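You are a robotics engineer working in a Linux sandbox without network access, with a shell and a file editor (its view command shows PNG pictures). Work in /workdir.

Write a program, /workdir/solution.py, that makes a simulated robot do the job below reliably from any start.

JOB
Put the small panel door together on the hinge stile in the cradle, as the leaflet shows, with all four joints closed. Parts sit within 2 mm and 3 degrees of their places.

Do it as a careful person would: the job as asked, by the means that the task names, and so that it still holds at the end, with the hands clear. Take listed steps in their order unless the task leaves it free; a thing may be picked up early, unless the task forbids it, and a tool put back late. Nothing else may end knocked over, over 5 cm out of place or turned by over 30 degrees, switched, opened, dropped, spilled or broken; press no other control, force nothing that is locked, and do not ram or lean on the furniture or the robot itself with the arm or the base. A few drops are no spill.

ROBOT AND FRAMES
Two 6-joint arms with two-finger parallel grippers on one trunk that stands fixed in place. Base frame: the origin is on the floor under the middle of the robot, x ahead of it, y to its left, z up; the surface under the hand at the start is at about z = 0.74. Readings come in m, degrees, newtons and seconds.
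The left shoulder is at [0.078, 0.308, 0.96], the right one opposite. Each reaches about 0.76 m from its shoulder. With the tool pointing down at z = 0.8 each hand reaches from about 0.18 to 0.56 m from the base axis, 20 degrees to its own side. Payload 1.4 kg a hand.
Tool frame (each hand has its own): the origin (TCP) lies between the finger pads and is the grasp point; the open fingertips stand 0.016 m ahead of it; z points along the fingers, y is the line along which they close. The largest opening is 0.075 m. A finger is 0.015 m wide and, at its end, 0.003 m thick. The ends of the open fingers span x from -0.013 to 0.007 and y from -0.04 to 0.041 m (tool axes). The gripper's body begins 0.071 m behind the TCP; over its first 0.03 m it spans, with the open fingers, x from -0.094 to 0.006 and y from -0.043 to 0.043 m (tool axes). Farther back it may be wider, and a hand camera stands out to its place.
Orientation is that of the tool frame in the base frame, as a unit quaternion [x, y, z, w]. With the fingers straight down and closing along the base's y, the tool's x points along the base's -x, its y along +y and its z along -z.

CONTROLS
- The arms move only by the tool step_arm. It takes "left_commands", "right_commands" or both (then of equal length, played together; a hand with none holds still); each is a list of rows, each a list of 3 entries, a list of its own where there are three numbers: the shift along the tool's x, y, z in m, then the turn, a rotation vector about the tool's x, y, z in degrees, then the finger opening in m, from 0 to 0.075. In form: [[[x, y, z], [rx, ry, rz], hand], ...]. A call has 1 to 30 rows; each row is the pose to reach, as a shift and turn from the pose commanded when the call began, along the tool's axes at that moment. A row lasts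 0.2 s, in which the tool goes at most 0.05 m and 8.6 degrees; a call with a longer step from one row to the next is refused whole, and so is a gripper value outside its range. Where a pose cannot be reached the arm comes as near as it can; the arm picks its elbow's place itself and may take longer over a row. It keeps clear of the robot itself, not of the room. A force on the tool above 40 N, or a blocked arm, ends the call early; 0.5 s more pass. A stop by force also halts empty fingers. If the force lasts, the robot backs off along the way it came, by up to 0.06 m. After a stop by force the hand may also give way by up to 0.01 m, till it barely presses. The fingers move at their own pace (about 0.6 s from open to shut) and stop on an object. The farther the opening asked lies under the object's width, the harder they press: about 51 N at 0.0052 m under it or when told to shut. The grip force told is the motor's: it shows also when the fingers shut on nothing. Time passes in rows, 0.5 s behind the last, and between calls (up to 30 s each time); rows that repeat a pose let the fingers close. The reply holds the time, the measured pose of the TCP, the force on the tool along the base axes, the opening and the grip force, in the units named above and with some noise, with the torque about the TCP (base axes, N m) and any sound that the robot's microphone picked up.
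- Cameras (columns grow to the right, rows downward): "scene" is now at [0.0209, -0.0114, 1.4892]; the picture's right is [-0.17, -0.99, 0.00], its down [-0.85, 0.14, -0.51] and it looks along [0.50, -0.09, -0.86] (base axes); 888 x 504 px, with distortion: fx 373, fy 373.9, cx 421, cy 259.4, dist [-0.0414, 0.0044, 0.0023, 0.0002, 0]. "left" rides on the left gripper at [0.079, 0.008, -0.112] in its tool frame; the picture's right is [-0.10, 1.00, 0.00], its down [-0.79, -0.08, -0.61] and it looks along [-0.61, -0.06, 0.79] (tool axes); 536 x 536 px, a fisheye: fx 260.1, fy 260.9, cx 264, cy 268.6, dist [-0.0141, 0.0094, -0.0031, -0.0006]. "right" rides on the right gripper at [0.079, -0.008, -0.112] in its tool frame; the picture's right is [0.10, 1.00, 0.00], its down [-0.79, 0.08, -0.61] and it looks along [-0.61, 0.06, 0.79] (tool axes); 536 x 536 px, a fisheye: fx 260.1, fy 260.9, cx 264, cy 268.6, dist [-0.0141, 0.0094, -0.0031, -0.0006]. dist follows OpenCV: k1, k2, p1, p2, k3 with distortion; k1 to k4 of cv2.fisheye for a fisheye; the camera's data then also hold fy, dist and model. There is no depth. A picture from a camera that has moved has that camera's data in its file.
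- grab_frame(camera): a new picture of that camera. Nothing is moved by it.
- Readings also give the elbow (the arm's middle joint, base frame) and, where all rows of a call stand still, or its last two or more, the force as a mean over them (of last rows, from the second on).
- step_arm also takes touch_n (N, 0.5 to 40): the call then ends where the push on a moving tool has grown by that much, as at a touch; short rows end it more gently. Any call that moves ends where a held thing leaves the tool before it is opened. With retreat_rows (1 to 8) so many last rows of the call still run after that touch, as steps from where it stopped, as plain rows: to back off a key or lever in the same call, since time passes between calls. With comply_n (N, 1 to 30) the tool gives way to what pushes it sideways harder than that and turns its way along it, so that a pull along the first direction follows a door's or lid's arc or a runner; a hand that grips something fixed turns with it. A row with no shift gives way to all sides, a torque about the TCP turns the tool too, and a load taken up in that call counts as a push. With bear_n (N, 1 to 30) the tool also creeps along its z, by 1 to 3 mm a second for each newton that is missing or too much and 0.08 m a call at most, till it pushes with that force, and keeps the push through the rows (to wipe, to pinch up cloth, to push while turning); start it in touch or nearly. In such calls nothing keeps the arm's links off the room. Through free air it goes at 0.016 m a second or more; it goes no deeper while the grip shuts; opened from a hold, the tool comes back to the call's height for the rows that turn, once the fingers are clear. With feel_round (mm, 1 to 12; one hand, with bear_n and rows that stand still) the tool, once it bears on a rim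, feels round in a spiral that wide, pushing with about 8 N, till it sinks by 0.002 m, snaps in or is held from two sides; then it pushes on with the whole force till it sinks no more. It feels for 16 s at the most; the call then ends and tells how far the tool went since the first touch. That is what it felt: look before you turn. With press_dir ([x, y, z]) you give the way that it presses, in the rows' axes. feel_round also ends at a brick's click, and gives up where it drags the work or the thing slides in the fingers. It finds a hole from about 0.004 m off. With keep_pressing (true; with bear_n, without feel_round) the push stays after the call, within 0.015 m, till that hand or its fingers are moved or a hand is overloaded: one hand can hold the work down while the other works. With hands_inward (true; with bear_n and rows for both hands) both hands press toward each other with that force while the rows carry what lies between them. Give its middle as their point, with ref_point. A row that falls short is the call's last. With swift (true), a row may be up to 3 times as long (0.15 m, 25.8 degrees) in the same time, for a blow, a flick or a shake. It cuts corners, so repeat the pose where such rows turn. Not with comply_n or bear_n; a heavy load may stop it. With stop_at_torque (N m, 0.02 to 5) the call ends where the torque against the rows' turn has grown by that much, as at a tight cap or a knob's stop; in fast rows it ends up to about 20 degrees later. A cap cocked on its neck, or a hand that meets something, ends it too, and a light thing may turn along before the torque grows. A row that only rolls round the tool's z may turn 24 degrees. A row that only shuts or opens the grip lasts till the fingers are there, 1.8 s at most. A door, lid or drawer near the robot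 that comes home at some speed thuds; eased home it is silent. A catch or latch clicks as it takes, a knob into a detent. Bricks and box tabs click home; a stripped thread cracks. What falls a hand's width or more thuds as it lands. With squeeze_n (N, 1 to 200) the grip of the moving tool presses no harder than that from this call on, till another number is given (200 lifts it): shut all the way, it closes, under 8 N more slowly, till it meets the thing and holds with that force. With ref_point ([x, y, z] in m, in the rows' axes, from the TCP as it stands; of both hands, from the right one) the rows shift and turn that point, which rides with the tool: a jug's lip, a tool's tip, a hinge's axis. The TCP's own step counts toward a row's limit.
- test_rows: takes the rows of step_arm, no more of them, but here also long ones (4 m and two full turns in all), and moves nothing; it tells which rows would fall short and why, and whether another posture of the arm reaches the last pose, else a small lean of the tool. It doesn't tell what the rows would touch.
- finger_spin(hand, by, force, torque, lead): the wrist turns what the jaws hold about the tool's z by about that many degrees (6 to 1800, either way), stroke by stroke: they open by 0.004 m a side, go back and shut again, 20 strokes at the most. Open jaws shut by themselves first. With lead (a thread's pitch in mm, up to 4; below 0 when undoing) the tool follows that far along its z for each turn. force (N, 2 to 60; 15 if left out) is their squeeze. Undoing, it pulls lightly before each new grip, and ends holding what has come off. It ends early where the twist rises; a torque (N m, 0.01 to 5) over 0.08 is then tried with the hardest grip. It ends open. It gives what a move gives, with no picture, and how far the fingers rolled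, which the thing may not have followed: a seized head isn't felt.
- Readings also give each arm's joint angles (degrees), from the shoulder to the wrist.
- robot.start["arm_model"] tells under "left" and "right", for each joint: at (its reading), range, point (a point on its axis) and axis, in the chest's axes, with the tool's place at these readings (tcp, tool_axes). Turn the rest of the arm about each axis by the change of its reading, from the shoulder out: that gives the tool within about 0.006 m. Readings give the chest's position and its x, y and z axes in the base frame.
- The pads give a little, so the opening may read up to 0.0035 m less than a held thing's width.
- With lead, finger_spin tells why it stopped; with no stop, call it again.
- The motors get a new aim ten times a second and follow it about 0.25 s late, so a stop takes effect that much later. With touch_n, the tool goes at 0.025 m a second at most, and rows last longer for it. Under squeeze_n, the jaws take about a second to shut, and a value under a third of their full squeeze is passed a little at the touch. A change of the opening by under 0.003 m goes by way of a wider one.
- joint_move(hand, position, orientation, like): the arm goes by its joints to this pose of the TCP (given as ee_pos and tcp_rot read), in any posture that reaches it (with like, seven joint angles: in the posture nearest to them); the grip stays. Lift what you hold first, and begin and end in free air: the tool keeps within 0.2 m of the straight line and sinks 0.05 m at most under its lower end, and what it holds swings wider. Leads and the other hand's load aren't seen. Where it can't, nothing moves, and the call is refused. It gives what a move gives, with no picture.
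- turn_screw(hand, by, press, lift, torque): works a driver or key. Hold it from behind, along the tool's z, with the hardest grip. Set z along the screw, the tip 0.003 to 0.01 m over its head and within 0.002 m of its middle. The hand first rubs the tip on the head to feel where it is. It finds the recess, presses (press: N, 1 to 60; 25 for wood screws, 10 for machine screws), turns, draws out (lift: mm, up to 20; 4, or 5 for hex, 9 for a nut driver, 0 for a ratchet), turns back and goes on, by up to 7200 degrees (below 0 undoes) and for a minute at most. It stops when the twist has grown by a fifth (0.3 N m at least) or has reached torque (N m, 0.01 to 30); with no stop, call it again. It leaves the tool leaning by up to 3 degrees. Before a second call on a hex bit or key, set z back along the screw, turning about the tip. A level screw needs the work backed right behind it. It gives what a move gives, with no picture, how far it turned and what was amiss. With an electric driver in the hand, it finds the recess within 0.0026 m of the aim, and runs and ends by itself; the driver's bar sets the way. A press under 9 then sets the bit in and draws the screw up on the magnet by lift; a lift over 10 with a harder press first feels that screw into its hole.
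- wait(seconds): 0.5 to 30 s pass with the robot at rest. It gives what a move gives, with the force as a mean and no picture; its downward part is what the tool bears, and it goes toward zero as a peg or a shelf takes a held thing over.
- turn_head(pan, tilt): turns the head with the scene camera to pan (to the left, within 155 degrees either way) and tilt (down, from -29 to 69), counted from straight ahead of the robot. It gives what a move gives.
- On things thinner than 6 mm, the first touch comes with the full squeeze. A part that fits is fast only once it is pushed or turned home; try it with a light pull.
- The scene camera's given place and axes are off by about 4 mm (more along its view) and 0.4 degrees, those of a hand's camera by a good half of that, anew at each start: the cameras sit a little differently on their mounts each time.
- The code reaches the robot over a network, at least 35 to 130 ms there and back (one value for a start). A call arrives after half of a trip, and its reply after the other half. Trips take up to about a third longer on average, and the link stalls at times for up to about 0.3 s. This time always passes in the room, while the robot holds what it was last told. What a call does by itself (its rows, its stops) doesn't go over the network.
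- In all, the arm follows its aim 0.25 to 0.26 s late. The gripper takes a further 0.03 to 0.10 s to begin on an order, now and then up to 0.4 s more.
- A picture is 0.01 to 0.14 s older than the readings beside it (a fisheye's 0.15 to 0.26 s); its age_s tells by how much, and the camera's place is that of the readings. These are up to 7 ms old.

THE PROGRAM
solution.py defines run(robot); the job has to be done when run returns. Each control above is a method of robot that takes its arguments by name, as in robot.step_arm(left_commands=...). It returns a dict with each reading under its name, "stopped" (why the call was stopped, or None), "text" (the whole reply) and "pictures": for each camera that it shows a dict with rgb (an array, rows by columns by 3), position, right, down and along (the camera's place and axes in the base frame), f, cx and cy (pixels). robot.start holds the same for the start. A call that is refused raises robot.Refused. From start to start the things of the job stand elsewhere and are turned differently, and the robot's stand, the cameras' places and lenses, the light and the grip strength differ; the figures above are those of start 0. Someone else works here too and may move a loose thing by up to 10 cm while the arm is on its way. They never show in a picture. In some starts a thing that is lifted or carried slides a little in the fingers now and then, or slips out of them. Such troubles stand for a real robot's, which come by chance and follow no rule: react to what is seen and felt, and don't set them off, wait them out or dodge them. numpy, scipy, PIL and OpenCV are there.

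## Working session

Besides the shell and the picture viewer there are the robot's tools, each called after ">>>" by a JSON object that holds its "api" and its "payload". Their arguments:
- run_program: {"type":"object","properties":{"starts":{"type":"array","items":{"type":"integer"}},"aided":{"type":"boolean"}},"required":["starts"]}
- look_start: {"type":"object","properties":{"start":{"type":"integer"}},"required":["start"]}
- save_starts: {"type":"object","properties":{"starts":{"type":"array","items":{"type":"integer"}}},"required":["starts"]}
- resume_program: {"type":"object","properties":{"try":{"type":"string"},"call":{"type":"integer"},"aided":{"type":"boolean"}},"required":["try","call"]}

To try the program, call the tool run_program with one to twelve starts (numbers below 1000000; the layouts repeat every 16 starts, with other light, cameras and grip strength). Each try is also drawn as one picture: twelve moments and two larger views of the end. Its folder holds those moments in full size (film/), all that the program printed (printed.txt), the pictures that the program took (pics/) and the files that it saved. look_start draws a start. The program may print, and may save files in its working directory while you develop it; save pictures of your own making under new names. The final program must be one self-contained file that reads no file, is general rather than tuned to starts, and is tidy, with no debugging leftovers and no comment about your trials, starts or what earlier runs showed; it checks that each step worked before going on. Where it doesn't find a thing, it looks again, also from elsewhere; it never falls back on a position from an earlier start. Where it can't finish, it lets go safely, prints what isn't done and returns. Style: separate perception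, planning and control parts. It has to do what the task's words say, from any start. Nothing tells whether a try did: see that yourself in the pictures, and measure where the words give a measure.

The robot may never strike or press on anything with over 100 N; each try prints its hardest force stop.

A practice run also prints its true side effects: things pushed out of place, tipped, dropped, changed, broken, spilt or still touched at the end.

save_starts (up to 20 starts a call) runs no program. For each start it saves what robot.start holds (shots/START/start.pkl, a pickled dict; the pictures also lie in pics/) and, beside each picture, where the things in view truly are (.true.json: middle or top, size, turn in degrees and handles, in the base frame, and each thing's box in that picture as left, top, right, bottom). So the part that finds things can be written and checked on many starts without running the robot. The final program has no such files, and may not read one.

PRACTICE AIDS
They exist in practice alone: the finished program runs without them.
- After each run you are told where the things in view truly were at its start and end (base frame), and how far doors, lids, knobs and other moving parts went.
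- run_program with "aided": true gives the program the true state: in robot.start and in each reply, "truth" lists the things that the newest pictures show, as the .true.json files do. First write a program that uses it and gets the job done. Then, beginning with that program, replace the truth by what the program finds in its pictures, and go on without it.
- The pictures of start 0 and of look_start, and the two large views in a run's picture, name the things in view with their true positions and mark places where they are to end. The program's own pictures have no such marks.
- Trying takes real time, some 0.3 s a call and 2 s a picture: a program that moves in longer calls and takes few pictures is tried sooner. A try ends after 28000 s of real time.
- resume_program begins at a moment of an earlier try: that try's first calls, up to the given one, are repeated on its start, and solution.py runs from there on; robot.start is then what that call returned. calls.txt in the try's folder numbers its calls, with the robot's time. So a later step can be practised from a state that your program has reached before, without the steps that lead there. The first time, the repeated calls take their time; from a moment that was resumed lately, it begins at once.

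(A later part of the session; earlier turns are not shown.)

```bash
cd /workdir/dev; cat p7z_steps.py
```

```text
# ======================================================================================================
# Planning: how to hold a part and bring it to its place
# ======================================================================================================

Grip = collections.namedtuple('Grip', 'T width opening askew', defaults=[None])
Plan = collections.namedtuple('Plan', 'merit steps')
NO_PLAN = Plan(-np.inf, [])
RISE = 0.032


class Grips:
    """All ways to hold a shape by two opposite faces: the tool's pose in the shape's frame, the width and the firmness."""

    PAD = np.array([(x, 0, z) for x in (-6, 0, 5) for z in (14, 10, 6, 2, -2, -6)]) * MM
    TIP = np.array([(-8, 0, 16), (7, 0, 16)]) * MM

    def __init__(self, shape):
        half, e, columns = shape.blocks[0, 1], np.eye(3), []
        centres, radii = hand_balls(OPEN)
        solid = centres[:, 2] < -0.07
        for axis in np.flatnonzero(half < 0.03):
            a, b = (axis + 1) % 3, (axis + 2) % 3
            ticks = [np.linspace(-1, 1, 5 if half[k] < 0.03 else 7 if half[k] < 0.06 else 13) * (half[k] - min(8 * MM, 0.4 * half[k])) for k in (a, b)]
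            spots = np.array([pose(None, u * e[a] + v * e[b]) for u, v in itertools.product(*ticks)])
            turns = np.array([frame((0, 0, 0), np.cos(turn) * e[a] + np.sin(turn) * e[b], flip * e[axis])
                              for turn, flip in itertools.product(np.arange(0, 360, 7.5) * DEG, (1, -1))])
            stack = backed((spots[:, None] @ turns).reshape(-1, 4, 4), 8 * MM)
            covered = (np.abs(place(stack, self.PAD)) < half).all(-1).mean(1)
            room = (Body('part', shape, np.eye(4)).distance(place(stack, centres[solid])) - radii[solid]).min(1)
            keep = (covered > 0.45) & (room > 9 * MM)
            kinds = axis * len(turns) + np.tile(np.arange(len(turns)), len(spots))
            firmness = covered - 1 - 4 * np.linalg.norm(stack[:, :3, 3], axis=1)
            shallow = (np.abs(place(stack, self.TIP)) < half - 2.5 * MM).all((1, 2))
            columns.append([v[keep] for v in (stack, np.full(len(stack), 2 * half[axis]), firmness, kinds, shallow)])
        self.poses, self.widths, self.firmness, self.kinds, self.shallow = map(np.concatenate, zip(*columns))

    def including(self, grip):
        """A copy with one more grip at its end."""
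        more = copy.copy(self)
        for name, value in dict(poses=grip.T, widths=grip.width, firmness=0, kinds=-1, shallow=False).items():
            setattr(more, name, np.concatenate([getattr(self, name), [value]]))
        return more

    def shortlist(self, merit, reaches=1):
        """The best usable grip for each direction of the hand and each of so many reaches along the part."""
        order = np.argsort(-merit)[:np.isfinite(merit).sum()]
        kinds = 3 * self.kinds + (reaches > 1) * np.sign(np.round(self.poses[:, :3, 3].sum(1) / 0.12))
        return order[np.unique(kinds[order], return_index=True)[1]]


def backed(poses, distance):
    """Tool poses drawn back along their own z."""
    return poses @ pose(None, -distance * UP)


def raised(poses, height):
    return pose(None, height * UP) @ poses


def touching(spot, y, roll, tilt):
    """The tool's pose with its fingertips on a level face at the spot, tilted about y and rolled by so many degrees."""
    T = backed(frame(spot, -UP, y) @ pose(rot(EY * tilt * DEG) @ rot(UP * roll * DEG)), 0.016)
    return raised(T, spot[2] - apply(T, np.array(list(itertools.product((-8, 7), (-3, 3), (16,)))) * MM)[:, 2].min())


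def pressing(calibrations, bench, bodies, spot):
    """The side and the tool pose with which the spot is best pressed from above."""
    options = []
    for side, calibration in calibrations.items():
        across = np.cross(UP, spot - [0.06, 0.3 * SIDES[side], 0])
        tools = np.array([touching(spot, across, roll, tilt) for roll in (0, -45, 45) for tilt in range(0, -71, -7)])
        _, room, gap = Space(calibration, bench, bodies, 0).rate(np.concatenate([raised(tools, 0.008), raised(tools, 0.03)]))
        room, gap = room.reshape(2, -1).min(0), gap.reshape(2, -1).min(0)
        merit = np.where((room > 2) & (gap > 3 * MM), np.minimum(room, 10) / 40 - tools[:, 2, 2], -np.inf)
        options.append((merit.max(), side, tools[merit.argmax()]))
    merit, side, T = max(options, key=lambda option: option[0])
    if not np.isfinite(merit):
        raise Trouble('no hand reaches the spot to press on')
    return side, T


def over_bench(bench, tools):
    """Whether the camera and the middle of the fingertips are off the bench, for each of a stack of tool poses."""
    return (bench.distance(place(tools, np.array([CAMERA_BALLS[-1, :3], 0.015 * UP]))) > [CAMERA_BALLS[-1, 3], 0]).all(1)


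def ease(calibration, bench, bodies, tools, widths, rise=RISE):
    """How easily an arm takes or leaves a part with the tool at each of the poses: merit, at best 0, and finger opening."""
    shape = tools.shape[:-2]
    tools, widths = tools.reshape(-1, 4, 4), np.broadcast_to(widths, shape).ravel()
    merit, opening = np.full(len(tools), -np.inf), np.zeros(len(tools))
    index = np.flatnonzero(over_bench(bench, tools))
    index = index[slack(calibration.joints(raised(tools[index], rise))) > 1]
    tools = tools[index]
    q = calibration.joints(np.stack([tools, raised(tools, rise), backed(tools, 0.02), backed(tools, 0.04)], 1))
    room = slack(q).min(1)
    for width in np.unique(widths):
        rows = np.flatnonzero((room > 1) & (widths[index] == width))
        shut = Space(calibration, bench, bodies, width).clearance(q[rows, 0])
        rows, shut = rows[shut > 2 * MM], shut[shut > 2 * MM]
        for spare in (14 * MM, 9 * MM, 5.5 * MM):
            gap = np.minimum(shut, Space(calibration, bench, bodies, width + 2 * spare).clearance(q[rows].reshape(-1, 6)).reshape(-1, 4).min(1))
            value = np.sqrt(np.minimum(room[rows] / 12, 1)) + 2 * np.sqrt(np.clip(np.minimum(gap, spare) / (11 * MM), 0, 1)) - 3
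            better = (gap > 2 * MM) & (value > merit[index[rows]])
            merit[index[rows[better]]], opening[index[rows[better]]] = value[better], width + 2 * spare
            rows, shut = rows[gap < np.minimum(shut, 9 * MM)], shut[gap < np.minimum(shut, 9 * MM)]
    return merit.reshape(shape), opening.reshape(shape)


def in_sight(tools, mount, points):
    """For each of a stack of tool poses, the share of the points that its camera sees past the fingers."""
    cameras = tools @ mount
    local = directions((points - cameras[:, None, :3, 3]) @ cameras[:, :3, :3])
    return ((local[..., 2] > np.cos(54 * DEG)) & (local[..., 1] < -0.12 + 0.6 * np.maximum(np.abs(local[..., 0]) - 0.2, 0))).mean(1)


class Seat:
    """Where a part is to be set down: its pose, the two feet that lead the way, and their heights in mm on the way down."""

    def __init__(self, home, axes, feet, heights, flips=(), short=(0,), snug=True):
        self.home, self.axes, self.feet, self.heights = home, axes[:3, :3], apply(axes, feet), np.array(heights) * MM
        self.goals = [home] + [home @ pose(rot(axis * np.pi)) for axis in flips]
        self.short, self.snug, self.top, self.entered = short, snug, self.heights.max(), False

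    @classmethod
    def in_door(cls, shape, cradle, end=0):
        if shape is RAIL:
            return cls(cradle @ pose(rot(UP * np.pi * (end > 0)), [end * 0.1175, 0, 0.055]), cradle, [(end * 0.1175, 0, -0.022)] * 2,
                       [(28, 28), (17, 17), (9, 9), (0, 0)], [EX])
        if shape is PANEL:
            return cls(cradle @ pose(None, 0.055 * UP), cradle, [(-0.1, 0, -0.007), (0.1, 0, -0.007)],
                       [(145, 145), (131, 131), (122, 126), (112, 120), (108, 110), (60, 60), (13, 13), (0, 0)], [EX, EY, UP], (0, 0.012, 0.025, 0.04))
        return cls(cradle @ pose(None, 0.1325 * UP), cradle, [(-0.1175, 0, 0.11), (0.1175, 0, 0.11)],
                   [(29, 29), (26, 31), (17, 25), (17, 17), (9, 9), (0, 0)], [UP])

    @classmethod
    def at_rest(cls, shape, T):
        """On the bench, or in a slot of the panel rest if the part is above the bench there."""
        floor = (shape.corners @ T[2, :3]).min()
        if T[2, 3] + floor < TABLE_Z + 2 * MM:
            return cls(T, pose(None, T[:3, 3]), [floor * UP] * 2, [(20, 20), (0, 0)], snug=False)
        depth = 22 if shape is PANEL else 12
        return cls(T, T, [(-0.06, 0, floor), (0.06, 0, floor)], [(depth + 7, depth + 7), (depth - 5, depth + 2), (depth - 6, depth - 6), (0, 0)])

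    def rest_of_way(self, T):
        """This seat for a part at T that is on its way in already."""
        rest, now = copy.copy(self), self.offsets(T)[:, 2]
        rest.heights = np.vstack([now, self.heights[(self.heights < now - 2 * MM).all(1) | ~self.heights.any(1)]])
        rest.goals, rest.top, rest.entered = [self.nearest(T)], now.max(), True
        rest.short = [short for short in self.short if short < max(now.min() - 0.01, MM)]
        return rest

    def nearest(self, T):
        return min(self.goals, key=lambda goal: apart(goal, T)[1])

    def offsets(self, T):
        """Where each foot of a part at T is from its place, along the seat's axes."""
        return (apply(T @ inv(self.nearest(T)), self.feet) - self.feet) @ self.axes

    def pose(self, goal, offsets):
        """The part's pose at which its feet have these offsets."""
        moves, span = np.asarray(offsets) @ self.axes.T, self.feet[1] - self.feet[0]
        turn = np.cross(span, moves[1] - moves[0]) / max(span @ span, 1e-6)
        return shifted(turned(goal, turn, self.feet.mean(0)), moves.mean(0))

    def holds(self, T, height=3.5 * MM):
        """Whether a part at T is in this seat and no higher than that."""
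        offsets = self.offsets(T)
        return apart(self.nearest(T), T)[1] < 8 * DEG and np.abs(offsets[:, :2]).max() < 6 * MM and offsets[:, 2].max() < height


class Planner:
    """Chooses arm, grip and steps in between that bring one part from where it is to one of the fittings."""

    GRIPS = {shape: Grips(shape) for shape in (RAIL, PANEL, STILE)}
    DETOUR = 0.8

    def __init__(self, calibrations, bench, bodies, part, seats, holder=None):
        """holder is the side and the grip, if the part is in a hand already."""
        self.calibrations, self.bench, self.bodies, self.part, self.holder = calibrations, bench, bodies, part, holder
        self.grips = self.GRIPS[part.shape] if holder is None else self.GRIPS[part.shape].including(holder[1])
        self.fits = {side: self._fits(side, seats) for side in calibrations}
        self.flat = part.shape is PANEL and abs(part.T[2, 1]) > 0.96 and holder is None
        self.rise = 0 if any(seat.entered for seat in seats) else 0.07 if self.flat else RISE
        self.approaches, self.possible = self._askew() if self.flat else (self.grips.poses, np.ones(len(self.grips.poses), bool))

    def _askew(self):
        """No hand gets level with a panel that lies flat, so it comes from a little above; the panel swings into line on lifting."""
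        up, poses = self.part.T[2, :3], self.grips.poses.copy()
        lean = np.maximum(17 * DEG + np.arcsin(poses[:, :3, 2] @ up), 0)
        poses[:, :3, :3] = Rotation.from_rotvec(directions(np.cross(up, poses[:, :3, 2])) * lean[:, None]).as_matrix() @ poses[:, :3, :3]
        centres, radii = hand_balls(0.034)
        return poses, (self.part.at(np.eye(4)).distance(place(poses, centres)) - radii).min(1) > 5 * MM

    def _ease(self, side, T, chosen=slice(None), rise=RISE, taking=False):
        """Merit and opening for the chosen grips, with the part at T or at each of a stack of poses."""
        tools = T[..., None, :, :] @ (self.approaches if taking else self.grips.poses)[chosen]
        return ease(self.calibrations[side], self.bench, self.bodies, tools, self.grips.widths[chosen], rise)

    def _takes(self, side):
        if self.holder is None:
            merit, opening = self._ease(side, self.part.T, rise=self.rise, taking=True)
            return np.where(self.possible, merit, -np.inf), opening
        merit = np.full(len(self.grips.poses), -np.inf)
        merit[-1] = 0 if side == self.holder[0] else -np.inf
        return merit, np.zeros(len(merit))

    def _fits(self, side, seats):
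        """For each grip, the merit of fitting the part with it and the step that does so."""
        calibration, merits, steps = self.calibrations[side], [], []
        if not seats:
            return np.full(len(self.grips.poses), -np.inf), []
        for seat in seats:
            for goal, short in itertools.product(seat.goals, seat.short):
                merit, opening = self._ease(side, raised(goal, short), rise=seat.top + 4 * MM - short)
                seen = in_sight(goal @ self.grips.poses, calibration.mount, np.linspace(*seat.feet, 3) + 0.01 * UP)
                merits.append(merit + 0.7 * (seen - 1) + self.grips.firmness - 25 * short)
                steps.append((seat, goal, short, opening))
        return np.max(merits, 0), [('fit', side, *steps[k][:3], steps[k][3][i]) for i, k in enumerate(np.argmax(merits, 0))]

    def _grip(self, i, opening):
        return Grip(self.grips.poses[i], self.grips.widths[i], opening)

    def _take(self, side, i, opening):
        return 'take', side, self._grip(i, opening)._replace(askew=self.approaches[i] if self.flat else None), self.rise

    def _onward(self, places):
        """For each of a stack of resting poses, the merit of taking the part from there straight to its place."""
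        best = np.full(len(places), -np.inf)
        for side, (merit, _) in self.fits.items():
            chosen = self.grips.shortlist(np.where(self.grips.shallow, merit, -np.inf), 3)
            best = np.maximum(best, (self._ease(side, places, chosen)[0] + merit[chosen]).max(1, initial=-np.inf))
        return best

    def _resting_places(self):
        """Poses at which the part can be left: on the bench, or in its slot in the panel rest."""
        shape, places = self.part.shape, []
        if shape is not PANEL:
            random, count = np.random.default_rng(3), 2500
            stances = [stance(shape, roll, 90) for roll in (0, 180)] + [stance(shape)] * (shape is STILE)
            spots = random.uniform([0.28, -0.5, 0], [0.64, 0.55, 0], (count, 3))
            poses = spun(np.array(stances)[random.integers(len(stances), size=count)], random.uniform(0, 2 * np.pi, count), spots)
            inside = self.bench.inside(place(poses, shape.corners[0])).min(1)
            places += list(poses[np.minimum(self.room(poses), inside) > 0.025][:300])
        for rest in self.bodies:
            if rest.shape is PANEL_REST and shape is not RAIL:
                places += [rest.T @ pose(rot(UP * turn), SLOTS[shape] + along * EX) for turn in (0, np.pi) for along in (0, -0.03, 0.03)]
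        return np.array(places).reshape(-1, 4, 4)

    def room(self, poses):
        """The gap between the part at each of the poses and the other things."""
        centres, radii = part_balls(self.part.shape)
        points = place(poses, centres).astype(np.float32)
        return (np.min([body.distance(points) for body in self.bodies], 0) - radii).min(1)

    def worth(self, places):
        """How good each of a stack of poses, all in the part's present stance, is for going on from."""
        grips, tools = self.grips, self.part.T @ self.grips.poses
        if self.part.shape is PANEL:
            merit = np.where(self.possible & (np.abs(grips.poses[:, 0, 3]) > 0.075), grips.firmness, -np.inf)
        else:
            merit = np.where((np.abs(tools[:, 2, 1]) < 0.5) & over_bench(self.bench, tools), grips.firmness, -np.inf)
        chosen = grips.shortlist(np.where(grips.shallow, merit, -np.inf), 3)
        taking = np.max([self._ease(side, places, chosen, self.rise, True)[0].max(1, initial=-np.inf) for side in self.calibrations], 0)
        return taking - 2 if self.flat else np.maximum(self._onward(places), taking - 2)

    def _direct(self, takes):
        best = NO_PLAN
        for side, (merit, opening) in takes.items():
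            total = merit + self.fits[side][0]
            i = total.argmax()
            if total[i] > best.merit:
                best = Plan(total[i], [self._take(side, i, opening[i]), self.fits[side][1][i]])
        return best

    def _relay(self, takes, dead_end):
        """Puts the part down where it can be taken with a better grip; dead_end is the merit of a place where it can't."""
        places, best = self._resting_places(), NO_PLAN
        onward = np.maximum(self._onward(places), dead_end - 10 * np.linalg.norm(places[:, :2, 3] - [0.4, 0.2], axis=1))
        for side, (merit, opening) in takes.items():
            chosen = self.grips.shortlist(merit + self.grips.firmness)
            if len(chosen) and len(places):
                lay, release = self._ease(side, places, chosen)
                total = (merit + self.grips.firmness)[chosen] + lay + onward[:, None] - self.DETOUR
                k, j = np.unravel_index(total.argmax(), total.shape)
                if total[k, j] > best.merit:
                    best = Plan(total[k, j], [self._take(side, chosen[j], opening[chosen[j]]),
                                              ('fit', side, Seat.at_rest(self.part.shape, places[k]), places[k], 0, release[k, j])])
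        return best

    def _hand_over(self, takes, giver, taker):
        """Passes the part through the air to the other hand, which fits it."""
        grips, (merit, opening), random, count = self.grips, takes[giver], np.random.default_rng(4), 1200
        first, second = grips.shortlist(merit + grips.firmness, 2), grips.shortlist(self.fits[taker][0], 2)
        if not len(first) or not len(second):
            return NO_PLAN
        centres, radii = hand_balls(0.05)
        room = np.array([gaps(place(grips.poses[second], centres), radii, apply(grips.poses[i], centres), radii) for i in first])
        pairs = np.where(room > 12 * MM, 30 * np.minimum(room - 0.04, 0), -np.inf) + (merit + grips.firmness)[first, None] + self.fits[taker][0][second]
        rows, columns = np.unravel_index(np.argsort(-pairs, axis=None)[:min(np.isfinite(pairs).sum(), 300)], pairs.shape)
        if not len(rows):
            return NO_PLAN
        picks = random.integers(len(rows), size=20 * count)
        first, second, merits = first[rows[picks]], second[columns[picks]], pairs[rows[picks], columns[picks]] - self.DETOUR
        places = np.tile(np.eye(4), (len(picks), 1, 1))
        places[:, :3, :3] = Rotation.random(len(picks), random_state=4).as_matrix()
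        places[:, :3, 3] = random.uniform([0.3, -0.12, 0.92], [0.48, 0.12, 1.12], (len(picks), 3))
        both = [(self.calibrations[side], places @ grips.poses[chosen], grips.widths[chosen]) for side, chosen in ((giver, first), (taker, second))]
        usable = np.flatnonzero(np.min([slack(c.joints(tools)) for c, tools, _ in both], 0) > 8)[:count]
        usable = usable[self.room(places[usable]) > 0.04]
        merits = merits[usable] + sum(ease(c, self.bench, self.bodies, tools[usable], widths[usable], 0.01)[0] for c, tools, widths in both)
        for k, total in sorted(zip(usable, merits), key=lambda item: -item[1])[:60]:
            (centres, radii), (other, other_radii) = (Space(c, None, [], 0.05).balls(c.joints(tools[k:k + 1])) for c, tools, _ in both)
            if gaps(centres, radii, other[0], other_radii)[0] > 12 * MM:
                i, j = first[k], second[k]
                return Plan(total, [self._take(giver, i, opening[i]), ('hand_over', giver, places[k], self._grip(j, grips.widths[j] + 0.028)),
                                    self.fits[taker][1][j]])
        return NO_PLAN

    def put_down(self):
        """Any way to leave the part that is in a hand."""
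        return self._relay({side: self._takes(side) for side in self.calibrations}, -20).steps[1:]

    def plan(self):
        takes = {side: self._takes(side) for side in self.calibrations}
        plans = [self._direct(takes)]
        if self.rise and plans[0].merit < -2:
            plans.append(self._relay(takes, -5))
        if self.rise and max(plan.merit for plan in plans) < -3:
            plans += [self._hand_over(takes, *sides) for sides in itertools.permutations(self.calibrations)]
        best = max(plans, key=lambda plan: plan.merit)
        if self.holder is None and self.rise and (max(merit.max() for merit, _ in takes.values()) < -0.8 or not best.steps):
            best = Slider(self).improve(best)
        return Plan(best.merit, best.steps[self.holder is not None:])


class Slider:
    """Plans how to slide a lying part under the fingertips to where it can be taken, on a grid of shifts and turns."""

    STEP, REACH = np.array([0.015, 0.015, 15 * DEG]), np.array([18, 28, 7])
    COST = np.array([2.5, 2.5, 0.25])

    def __init__(self, planner):
        self.planner, self.part = planner, planner.part
        self.moves = (np.indices(2 * self.REACH + 1).reshape(3, -1).T - self.REACH) * self.STEP
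        self.places, self.here = self._moved(self.moves), len(self.moves) // 2
        self.least_room = min(planner.room(self.part.T[None])[0] - MM, 6 * MM)

    def _moved(self, moves):
        return spun(np.tile(self.part.T, (len(moves), 1, 1)), moves[:, 2], moves * [1, 1, 0])

    def _space(self, side, width):
        return Space(self.planner.calibrations[side], self.planner.bench, self.planner.bodies, width)

    def _top(self, offset):
        """The point of the part's upper face at a level offset from its middle."""
        column = self.part.T[:3, 3] + offset + np.outer(np.arange(0.06, -0.06, -0.5 * MM), UP)
        return column[np.argmax(self.part.distance(column) < 0)]

    def _passable(self):
        """The places at which the part lies free and safe on the bench, and a fingertip can get at it."""
        planner, half = self.planner, self.part.shape.blocks[0, 1]
        cells = np.flatnonzero(planner.bench.inside(self.places[:, :3, 3]) > (0.02 if self.part.shape is PANEL else 0.045))
        cells = cells[planner.room(self.places[cells]) > self.least_room]
        passable, top = np.arange(len(self.places)) == self.here, self._top(0 * UP)[2]
        for along, tilt, side in itertools.product((0, 0.6, -0.6), (-40, -52, -10), SIDES):
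            cells = cells[~passable[cells]]
            spots = place(self.places[cells], along * np.diag(half)[[half.argmax()]])[:, 0] * [1, 1, 0]
            headings = np.arctan2(spots[:, 1] - 0.3 * SIDES[side], spots[:, 0] - 0.06)
            tools = spun(np.tile(np.eye(4), (len(cells), 1, 1)), headings, spots) @ touching((top + 2 * MM) * UP, EY, 0, tilt)
            _, room, gap = self._space(side, 0).rate(tools)
            passable[cells] = (room > 1) & (gap > 5 * MM)
        return passable

    def _spread(self, values, passable):
        """For each place, the best of the values less the cost of sliding to where it holds."""
        size = 2 * self.REACH + 1
        costs = np.linalg.norm(np.moveaxis(np.indices((3, 3, 3)) - 1, 0, -1) * self.STEP * self.COST, axis=-1)
        values = np.maximum(values, -99).reshape(size)
        for _ in range(70):
            values = np.where(passable.reshape(size), ndimage.grey_dilation(values, structure=-costs, mode='nearest'), -99)
        return values.ravel()

    def _values(self):
        """For each place, the merit of having the part there: to take it, or to slide it on."""
        passable = self._passable()
        cost = -self._spread(np.where(np.arange(len(passable)) == self.here, 0.0, -99), passable)
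        cells = np.flatnonzero(cost < 50)
        if self.part.shape is PANEL:
            cells = cells[self.planner.bench.overhang(self.places[cells, :3, 3]) > -0.04]
        cells = cells[np.argsort(np.random.default_rng(5).exponential(size=len(cells)) * np.exp(4 * cost[cells]))[:400]]
        worth = np.full(len(passable), -np.inf)
        worth[[*cells, self.here]] = self.planner.worth(self.places[[*cells, self.here]])
        return worth, self._spread(worth, passable)

    def _fingertips(self, side, width):
        """Tool poses, in the part's frame, that put the tips of the open or shut fingers on its top, and how far off its middle."""
        T, half = self.part.T, self.part.shape.blocks[0, 1]
        axis, outward = unit(T[:3, half.argmax()] * [1, 1, 0]), unit((T[:3, 3] - [0.06, 0.3 * SIDES[side], 0]) * [1, 1, 0])
        across = np.cross(axis, UP) * np.sign(np.cross(axis, UP) @ outward + 1e-9)
        breadth, length = np.abs(across @ T[:3, :3]) @ half, 0.8 * half.max() - 0.47 * width
        spots = [along * length * axis - near * max(breadth - 0.014, 0) * across for along in (0, -1, 1) for near in (0, 0.8)]
        skews = (0,) if breadth < 0.02 else (0, -20, 20) if breadth < 0.04 else range(-75, 76, 30)
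        turns = ([(np.cross(UP, across), skew, roll) for skew in skews for roll in (0, 180)] if width else
                 [(np.cross(UP, outward), 0, roll) for roll in (0, -45, 45, -75, 75, -105, 105)])
        choices = list(itertools.product(map(self._top, spots), turns, (0, -20, -33, -43, -52)))
        tools = np.array([touching(spot, rot(UP * skew * DEG) @ y, roll, tilt) for spot, (y, skew, roll), tilt in choices])
        off_middle = np.array([np.linalg.norm((choice[0] - T[:3, 3])[:2]) for choice in choices]) / half.max()
        _, room, gap = self._space(side, width).rate(np.concatenate([tools, raised(tools, 0.02)]))
        usable = ((room > 1) & (gap > 5 * MM)).reshape(2, -1).all(0)
        return inv(T) @ tools[usable], off_middle[usable]

    def _drag(self, side, width, values):
        """The best single slide; the part can be turned only under two fingertips apart."""
        planner, (hands, off_middle) = self.planner, self._fingertips(side, width)
        near = np.linalg.norm(self.moves[:, :2], axis=1) < (0.2 if width else 0.14)
        values = np.where(near & ((width > 0) | (self.moves[:, 2] == 0)), values, -np.inf)
        cells = np.argsort(-values)[:np.isfinite(values).sum()]
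        reached = slack(planner.calibrations[side].joints(self.places[cells[:2500], None] @ hands)).max(1, initial=0) > 1
        cells = cells[:2500][reached]
        if not len(cells):
            return NO_PLAN
        trails = np.stack([self._moved(s * self.moves[cells]) for s in np.linspace(0, 1, 9)], 1)
        free = np.flatnonzero(planner.room(trails.reshape(-1, 4, 4)).reshape(len(cells), -1).min(1) > self.least_room)[:250]
        cells, tools = cells[free], trails[free][:, None] @ hands[:, None]
        room = slack(planner.calibrations[side].joints(np.concatenate([tools, raised(tools[:, :, -1:], 0.02)], 2))).min(-1)
        supported = planner.bench.inside(tools[:, :, -1, :3, 3]) > 0.3 * width
        comfort = np.where((room > 1) & supported, np.sqrt(np.clip(room / 12, 0, 1)) - 1 - (0.5 if width else 1) * off_middle, -np.inf)
        choice = np.argsort(-comfort - np.random.default_rng(6).uniform(0, 0.3, comfort.shape), axis=1)[:, :8]
        tools, comfort = tools[np.arange(len(cells))[:, None], choice], np.take_along_axis(comfort, choice, 1)
        comfort[self._space(side, width).rate(tools.reshape(-1, 4, 4))[2].reshape(tools.shape[:3]).min(-1, initial=1) < 5 * MM] = -np.inf
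        if not np.isfinite(comfort).any():
            return NO_PLAN
        total = values[cells, None] + 0.4 * comfort - planner.DETOUR * (1 if width else 1.3)
        k, j = np.unravel_index(total.argmax(), total.shape)
        return Plan(total[k, j], [('drag', side, tools[k, j], width)])

    def improve(self, plan):
        """A slide, if that leads to something better than the plan."""
        if self.part.corners[:, 2].max() > TABLE_Z + 0.075:
            return plan
        worth, prospects = self._values()
        toppling = 1 + 5 * (np.abs(self.part.T[2, 0]) > 0.8 and self.part.shape is RAIL)
        costs = np.linalg.norm(self.moves * self.COST, axis=1)
        values = np.maximum(worth - toppling * costs, prospects - self.planner.DETOUR - 0.3 * costs)
        values[(prospects < prospects[self.here] + 0.03) | (prospects < -50)] = -np.inf
        drag = max((self._drag(side, width, values) for side in SIDES for width in (0.055, 0)), key=lambda option: option.merit)
        return drag if drag.merit > max(plan.merit, worth[self.here] if plan.steps else -np.inf) else plan
```

```bash
cd /workdir/dev; cat p8z_hands.py
```

```text
# ======================================================================================================
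# Control: looking, taking, sliding and fitting
# ======================================================================================================

PARKED = np.array([-55, -12, 115, 72, 90, 0]) * DEG


class Hands:
    """Carries out the steps of a plan with both arms, watching each as it goes."""

    def __init__(self, arms, sight):
        self.arms, self.sight = arms, sight

    def other(self, arm):
        return next(a for a in self.arms.values() if a is not arm)

    def space(self, arm, alone=False):
        other = self.other(arm)
        centres, radii = Space(other.calibration, None, [], other.width, other.load).balls(other.q[None])
        return Space(arm.calibration, self.sight.bench, self.sight.bodies, arm.width, arm.load, None if alone else (centres[0], radii))

    def travel(self, arm, q):
        arm.calibration.correct()
        arm.play([posture + arm.bias for posture in self.space(arm).path(arm.q, q, arm.margin)])

    def park(self, arm):
        if np.abs(arm.q - PARKED).max() > 5 * DEG:
            self.travel(arm, PARKED)

    def go(self, arm, T):
        """Travels to the true tool pose T and comes to rest there."""
        arm.calibration.correct()
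        q = arm.calibration.joints(T)
        if slack(q) < -1.5:
            raise Trouble(f'the {arm.side} arm cannot reach')
        self.travel(arm, q)
        arm.settle([q])

    def withdraw(self, arm):
        """Draws a hand that is among things straight out."""
        arm.tremble(self.space(arm).way_out(arm.q, 0.02), 4)

    def peek(self, arms, targets, merit, distance, unsure=(), room=0.01):
        """Looks at the target points with whichever of the arms gets the best view of them. Returns the fit."""
        options = []
        for arm in arms:
            arm.calibration.correct()
            options.append((*viewpoint(self.space(arm, True), arm.q, targets, self.sight.bodies, merit, arm.margin + room, distance), arm))
        _, q, arm = max(options, key=lambda option: option[0])
        if q is None:
            raise Trouble('there is no place to look from')
        self.park(self.other(arm))
        self.travel(arm, q)
        arm.settle([q], tries=1)
        return self.sight.look([arm], unsure)

    def _behold(self, arm, part, unsure=False):
        """Looks at a part that the hand is closing in on, and forgets its place if it is not there."""
        if not self.sight.confirms(part, self.sight.look([arm], [part] * unsure)):
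            part.doubtful = True
            raise Trouble(f'the {part.name} is not where it was')

    def _grasp(self, arm, part, grip):
        arm.set_grip(grip.opening)
        arm.calibration.correct()
        askew = grip.askew is not None
        stops = [backed(grip.askew if askew else grip.T, distance) for distance in (0.04, 0.018, 0)]
        way = self.space(arm).way_out(arm.calibration.joints(part.T @ stops[0]), 0.02)
        if len(way) > 2:
            stops.insert(0, inv(part.T) @ arm.calibration.tool(way[-1]))
        self.go(arm, part.T @ stops[0])
        part.cov = part.cov + spread([3, 3, 1], [0.5, 0.5, 2])
        self._behold(arm, part, True)
        for stop in stops[1:]:
            arm.glide(part.T @ stop)
            self._behold(arm, part)
        if apart(arm.tool, part.T @ stops[-1])[0] > 2 * MM:
            arm.glide(part.T @ stops[-1])
        note('before close', difference(arm.tool, part.T @ stops[-1]) / ([MM] * 3 + [DEG] * 3))  #D
        arm.set_grip(0)
        note('width', arm.width)  #D
        if not -4 * MM < arm.width - grip.width < (12 if askew else 2) * MM:
            arm.set_grip(grip.opening)
            part.doubtful = True
            raise Trouble(f'the {arm.side} hand did not get hold of the {part.name}')
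        self.sight.bodies.remove(part)
        part.anchor = None
        arm.load, arm.girth = part.at(inv(grip.T) if askew else inv(arm.tool) @ part.T), grip.width

    def _let_go(self, arm, opening):
        arm.load = None
        arm.set_grip(opening)
        arm.tremble(arm.line(backed(arm.tool, 0.04)), 0)

    def check_load(self, arm):
        """Measures how a part sits in the hand, searching more widely if it is not seen where it was."""
        for doubt in (spread(3, 3), spread(8, 8), spread(15, 18)):
            T, arm.load.cov = arm.load.T, doubt
            self.sight.look([arm])
            if not arm.load.doubtful:
                return
            arm.load.T = T
        raise Trouble(f'the {arm.load.name} is not as it should be in the hand')

    def set_down_here(self, arm):
        """Lowers the held part straight onto whatever is under it and lets go."""
        drops = np.array([raised(arm.tool, -drop) for drop in np.arange(0, 0.3, 3 * MM)])
        q, room, gap = self.space(arm).rate(drops)
        way = q[:max(1, np.cumprod((room > 0) & (gap > min(gap[0], 0) - MM)).sum())]
        arm.tremble(way, 2)
        self._let_go(arm, arm.girth + 0.02)

    def follow(self, part, steps):
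        for action, *details in steps:
            getattr(self, action)(part, *details)

    def take(self, part, side, grip, rise):
        arm = self.arms[side]
        self.park(self.other(arm))
        self._grasp(arm, part, grip)
        T0 = arm.load.T  #D
        arm.tremble(arm.line(raised(arm.tool, rise), 4 * MM), 6)
        self.check_load(arm)
        note('in hand', difference(arm.load.T, T0) / ([MM] * 3 + [DEG] * 3), tru(self, arm.held))  #D

    def hand_over(self, part, side, T, grip):
        giver, taker = self.arms[side], self.other(self.arms[side])
        self.go(giver, T @ inv(giver.load.T))
        self.check_load(giver)
        part.T, part.cov, load, giver.load = giver.held.T, spread(4, 1.5), giver.load, None
        self.sight.bodies.append(part)
        try:
            self._grasp(taker, part, grip)
        except Trouble:
            self.sight.bodies.remove(part)
            giver.load = load
            raise
        self._let_go(giver, giver.girth + 0.028)
        self.check_load(taker)
        self.park(giver)

    def drag(self, part, side, way, width):
        arm, planned = self.arms[side], part.T
        self.park(self.other(arm))
        arm.set_grip(width)
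        self.go(arm, raised(way[0], 0.02))
        part.cov = part.cov + spread([3, 3, 1], [0.5, 0.5, 2])
        self._behold(arm, part, True)
        way = way + pose(np.zeros((3, 3)), (part.T - planned)[:3, 3] * [1, 1, 0]) * [[1], [1], [1], [0]]
        arm.glide(raised(way[0], 3 * MM))
        tips = apply(way[0], 0.016 * UP)
        arm.tremble(arm.line(way[0]), 4, arm.effort(-5 * UP, tips))
        start, shares = arm.tool, np.linspace(0, 1, 2 + int(np.dot(apart(*way[:2]), [1 / (6 * MM), 1 / (3 * DEG)])))[1:]
        trail = arm.calibration.joints(np.array([blend(a, b, s) for a, b in zip(way, way[1:]) for s in shares]))
        arm.tremble([q + arm.effort(-5 * UP, apply(arm.calibration.tool(q), 0.016 * UP), q) for q in trail], 3)
        move = difference(arm.tool @ inv(start) @ part.T, part.T) * 0.9
        part.T, part.cov = nudged(part.T, move * [1, 1, 0, 0, 0, 1]), spread([10, 10, 0.5], [0.5, 0.5, 10])
        arm.tremble(arm.line(raised(arm.tool, 0.02)), 6)
        self._behold(arm, part, True)

    def _watcher(self, arm, seat):
        """Puts the other hand's camera where it sees the part's feet across the holding hand's line of sight."""
        watcher = self.other(arm)
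        watcher.calibration.correct()
        feet = seat.feet + max(seat.top - 0.012, 0) * UP
        spot = feet.mean(0)
        targets = (feet[:, None] + np.array(list(itertools.product((-1, 1), repeat=3))) * 0.02).reshape(-1, 3)
        own = unit((arm.calibration.camera(arm.q)[:3, 3] - spot) * [1, 1, 0])
        way = arm.calibration.joints(np.array([raised(arm.tool, -drop) for drop in np.linspace(0, seat.top + 0.01, 4)] + [backed(arm.tool, 0.04)]))
        centres, radii = self.space(arm).balls(way[np.isfinite(way).all(1)])
        space = self.space(watcher)
        space.other = np.vstack(centres), np.tile(radii, len(centres))

        def merit(eyes):
            sight = directions(eyes - spot)
            return 4 * np.minimum(np.abs(np.cross(sight, own)[:, 2]), 0.75) - 12 * np.linalg.norm(eyes - spot, axis=1)

        hiders = self.sight.bodies + [Body('hand', HAND_BLOCKS, raised(arm.tool, -0.012))]
        q = viewpoint(space, watcher.q, targets, hiders, merit, 0.025, (0.12, 0.25))[1]
        if q is None:
            return []
        self.travel(watcher, q)
        watcher.settle([q], tries=1)
        note('watcher', (watcher.calibration.camera(q)[:3, 3] - spot) @ seat.axes / MM, 'own', own @ seat.axes)  #D
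        return [watcher]

    def fit(self, part, side, seat, goal, short, opening):
        """Lowers the held part into a seat, station by station, lets go short of it by so much and backs away."""
        arm, sight = self.arms[side], self.sight
        hand = (goal @ inv(arm.load.T) @ pose(None, -0.1 * UP))[:3, 3]
        far_first = 1 if seat.entered or np.argmax(np.linalg.norm(seat.feet - hand, axis=1)) == 0 else -1
        stations = [np.outer(np.maximum(heights[::far_first], short), UP) for heights in seat.heights]

        def tool_at(offsets):
            return seat.pose(goal, offsets) @ inv(arm.load.T)

        def measure():
            sight.look(eyes)
            offsets = seat.offsets(arm.held.T)
            note('    feet', (offsets / MM).ravel(), 'tilt', rotvec(inv(goal) @ arm.held.T) / DEG, 'F', arm.force, tru(self, arm.held))  #D
            return offsets

        if not seat.entered:
            approach = max((0.002, 0.007, 0.012, 0.018, 0.025), key=lambda rise: min(slack(arm.calibration.joints(raised(tool_at(stations[0]), rise))), 2) + rise)
            self.go(arm, raised(tool_at(stations[0]), approach))
        eyes = [arm] + (self._watcher(arm, seat) if seat.snug else [])
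        arm.load.cov = spread(3, 3)
        measure()
        if arm.load.doubtful:
            raise Trouble(f'the {part.name} is not as it should be in the hand')
        for _ in range(4 * (seat.snug and not seat.entered)):
            arm.glide(tool_at(stations[0]))
            if np.abs(measure() - stations[0])[:, :2].max() < 0.9 * MM:
                break
        checkpoint(self, 'hover_' + part.name[0] + part.name[-1])  #D
        for station, above in zip(stations[1:], stations):
            if (station == above).all():
                continue
            note('  station', station[:, 2] / MM)  #D
            for attempt in range(7):
                arm.tremble(arm.line(tool_at(station), 2.5 * MM), 6)
                now = measure()[:, 2]
                stuck = now - station[:, 2] > 3 * MM
                if not stuck.any():
                    break
                resting = np.outer(np.maximum(station[:, 2], now - 1.5 * MM), UP)
                swing = np.outer(stuck if attempt % 2 == 0 else [1, 1], (EY, EX)[attempt % 2]) * (2.5 + 0.6 * attempt) * MM * seat.snug
                way = arm.calibration.joints(np.array([tool_at(resting + swing * np.sin(a)) for a in np.linspace(0, 4 * np.pi, 21)]))
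                arm.tremble(way, 2, arm.effort(-(1.5 + 0.4 * attempt) * UP, (seat.feet + np.outer(now, UP))[stuck].mean(0)))
                note('  jiggled', attempt, (seat.offsets(arm.held.T) / MM).ravel())  #D
            else:
                raise Trouble(f'the {part.name} does not go in')
        part.T, part.cov = goal, spread([0.6, 0.6, 0.6 + 0.2 * short / MM], 0.4) if seat.snug else spread([2, 2, 0.3], [0.3, 0.3, 2])
        sight.bodies.append(part)
        self._let_go(arm, opening)
        arm.settle([arm.aim - arm.bias], tries=1)
        seen = sight.confirms(part, sight.look(eyes, [part]))
        note('placed', (seat.offsets(part.T) / MM).ravel(), tru(self, part))  #D
        if not seen:
            part.doubtful = True
            raise Trouble(f'the {part.name} is not where it was put')
        part.anchor = (spread([1, 1, 0.6], [1, 1, 0.7], goal), goal) if seat.snug and seat.holds(part.T) else None

    def press(self, side, T, force):
        """Pushes straight down with the shut fingertips, which touch at the tool pose T."""
        arm = self.arms[side]
        self.park(self.other(arm))
        arm.set_grip(0)
        self.go(arm, raised(T, 0.025))
        self.sight.look([arm])
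        arm.glide(raised(T, 4 * MM))
        way, tips = arm.line(T), apply(T, 0.016 * UP)
        for share in (0.3, 0.65, 1, 0.5, 0):
            arm.tremble(way, 3, arm.effort(-share * force * UP, tips))
            note('  press', share, difference(arm.tool, T)[:3] / MM, arm.force)  #D
            way = way[-1:]
        arm.tremble(arm.line(raised(T, 0.025)), 0)
```

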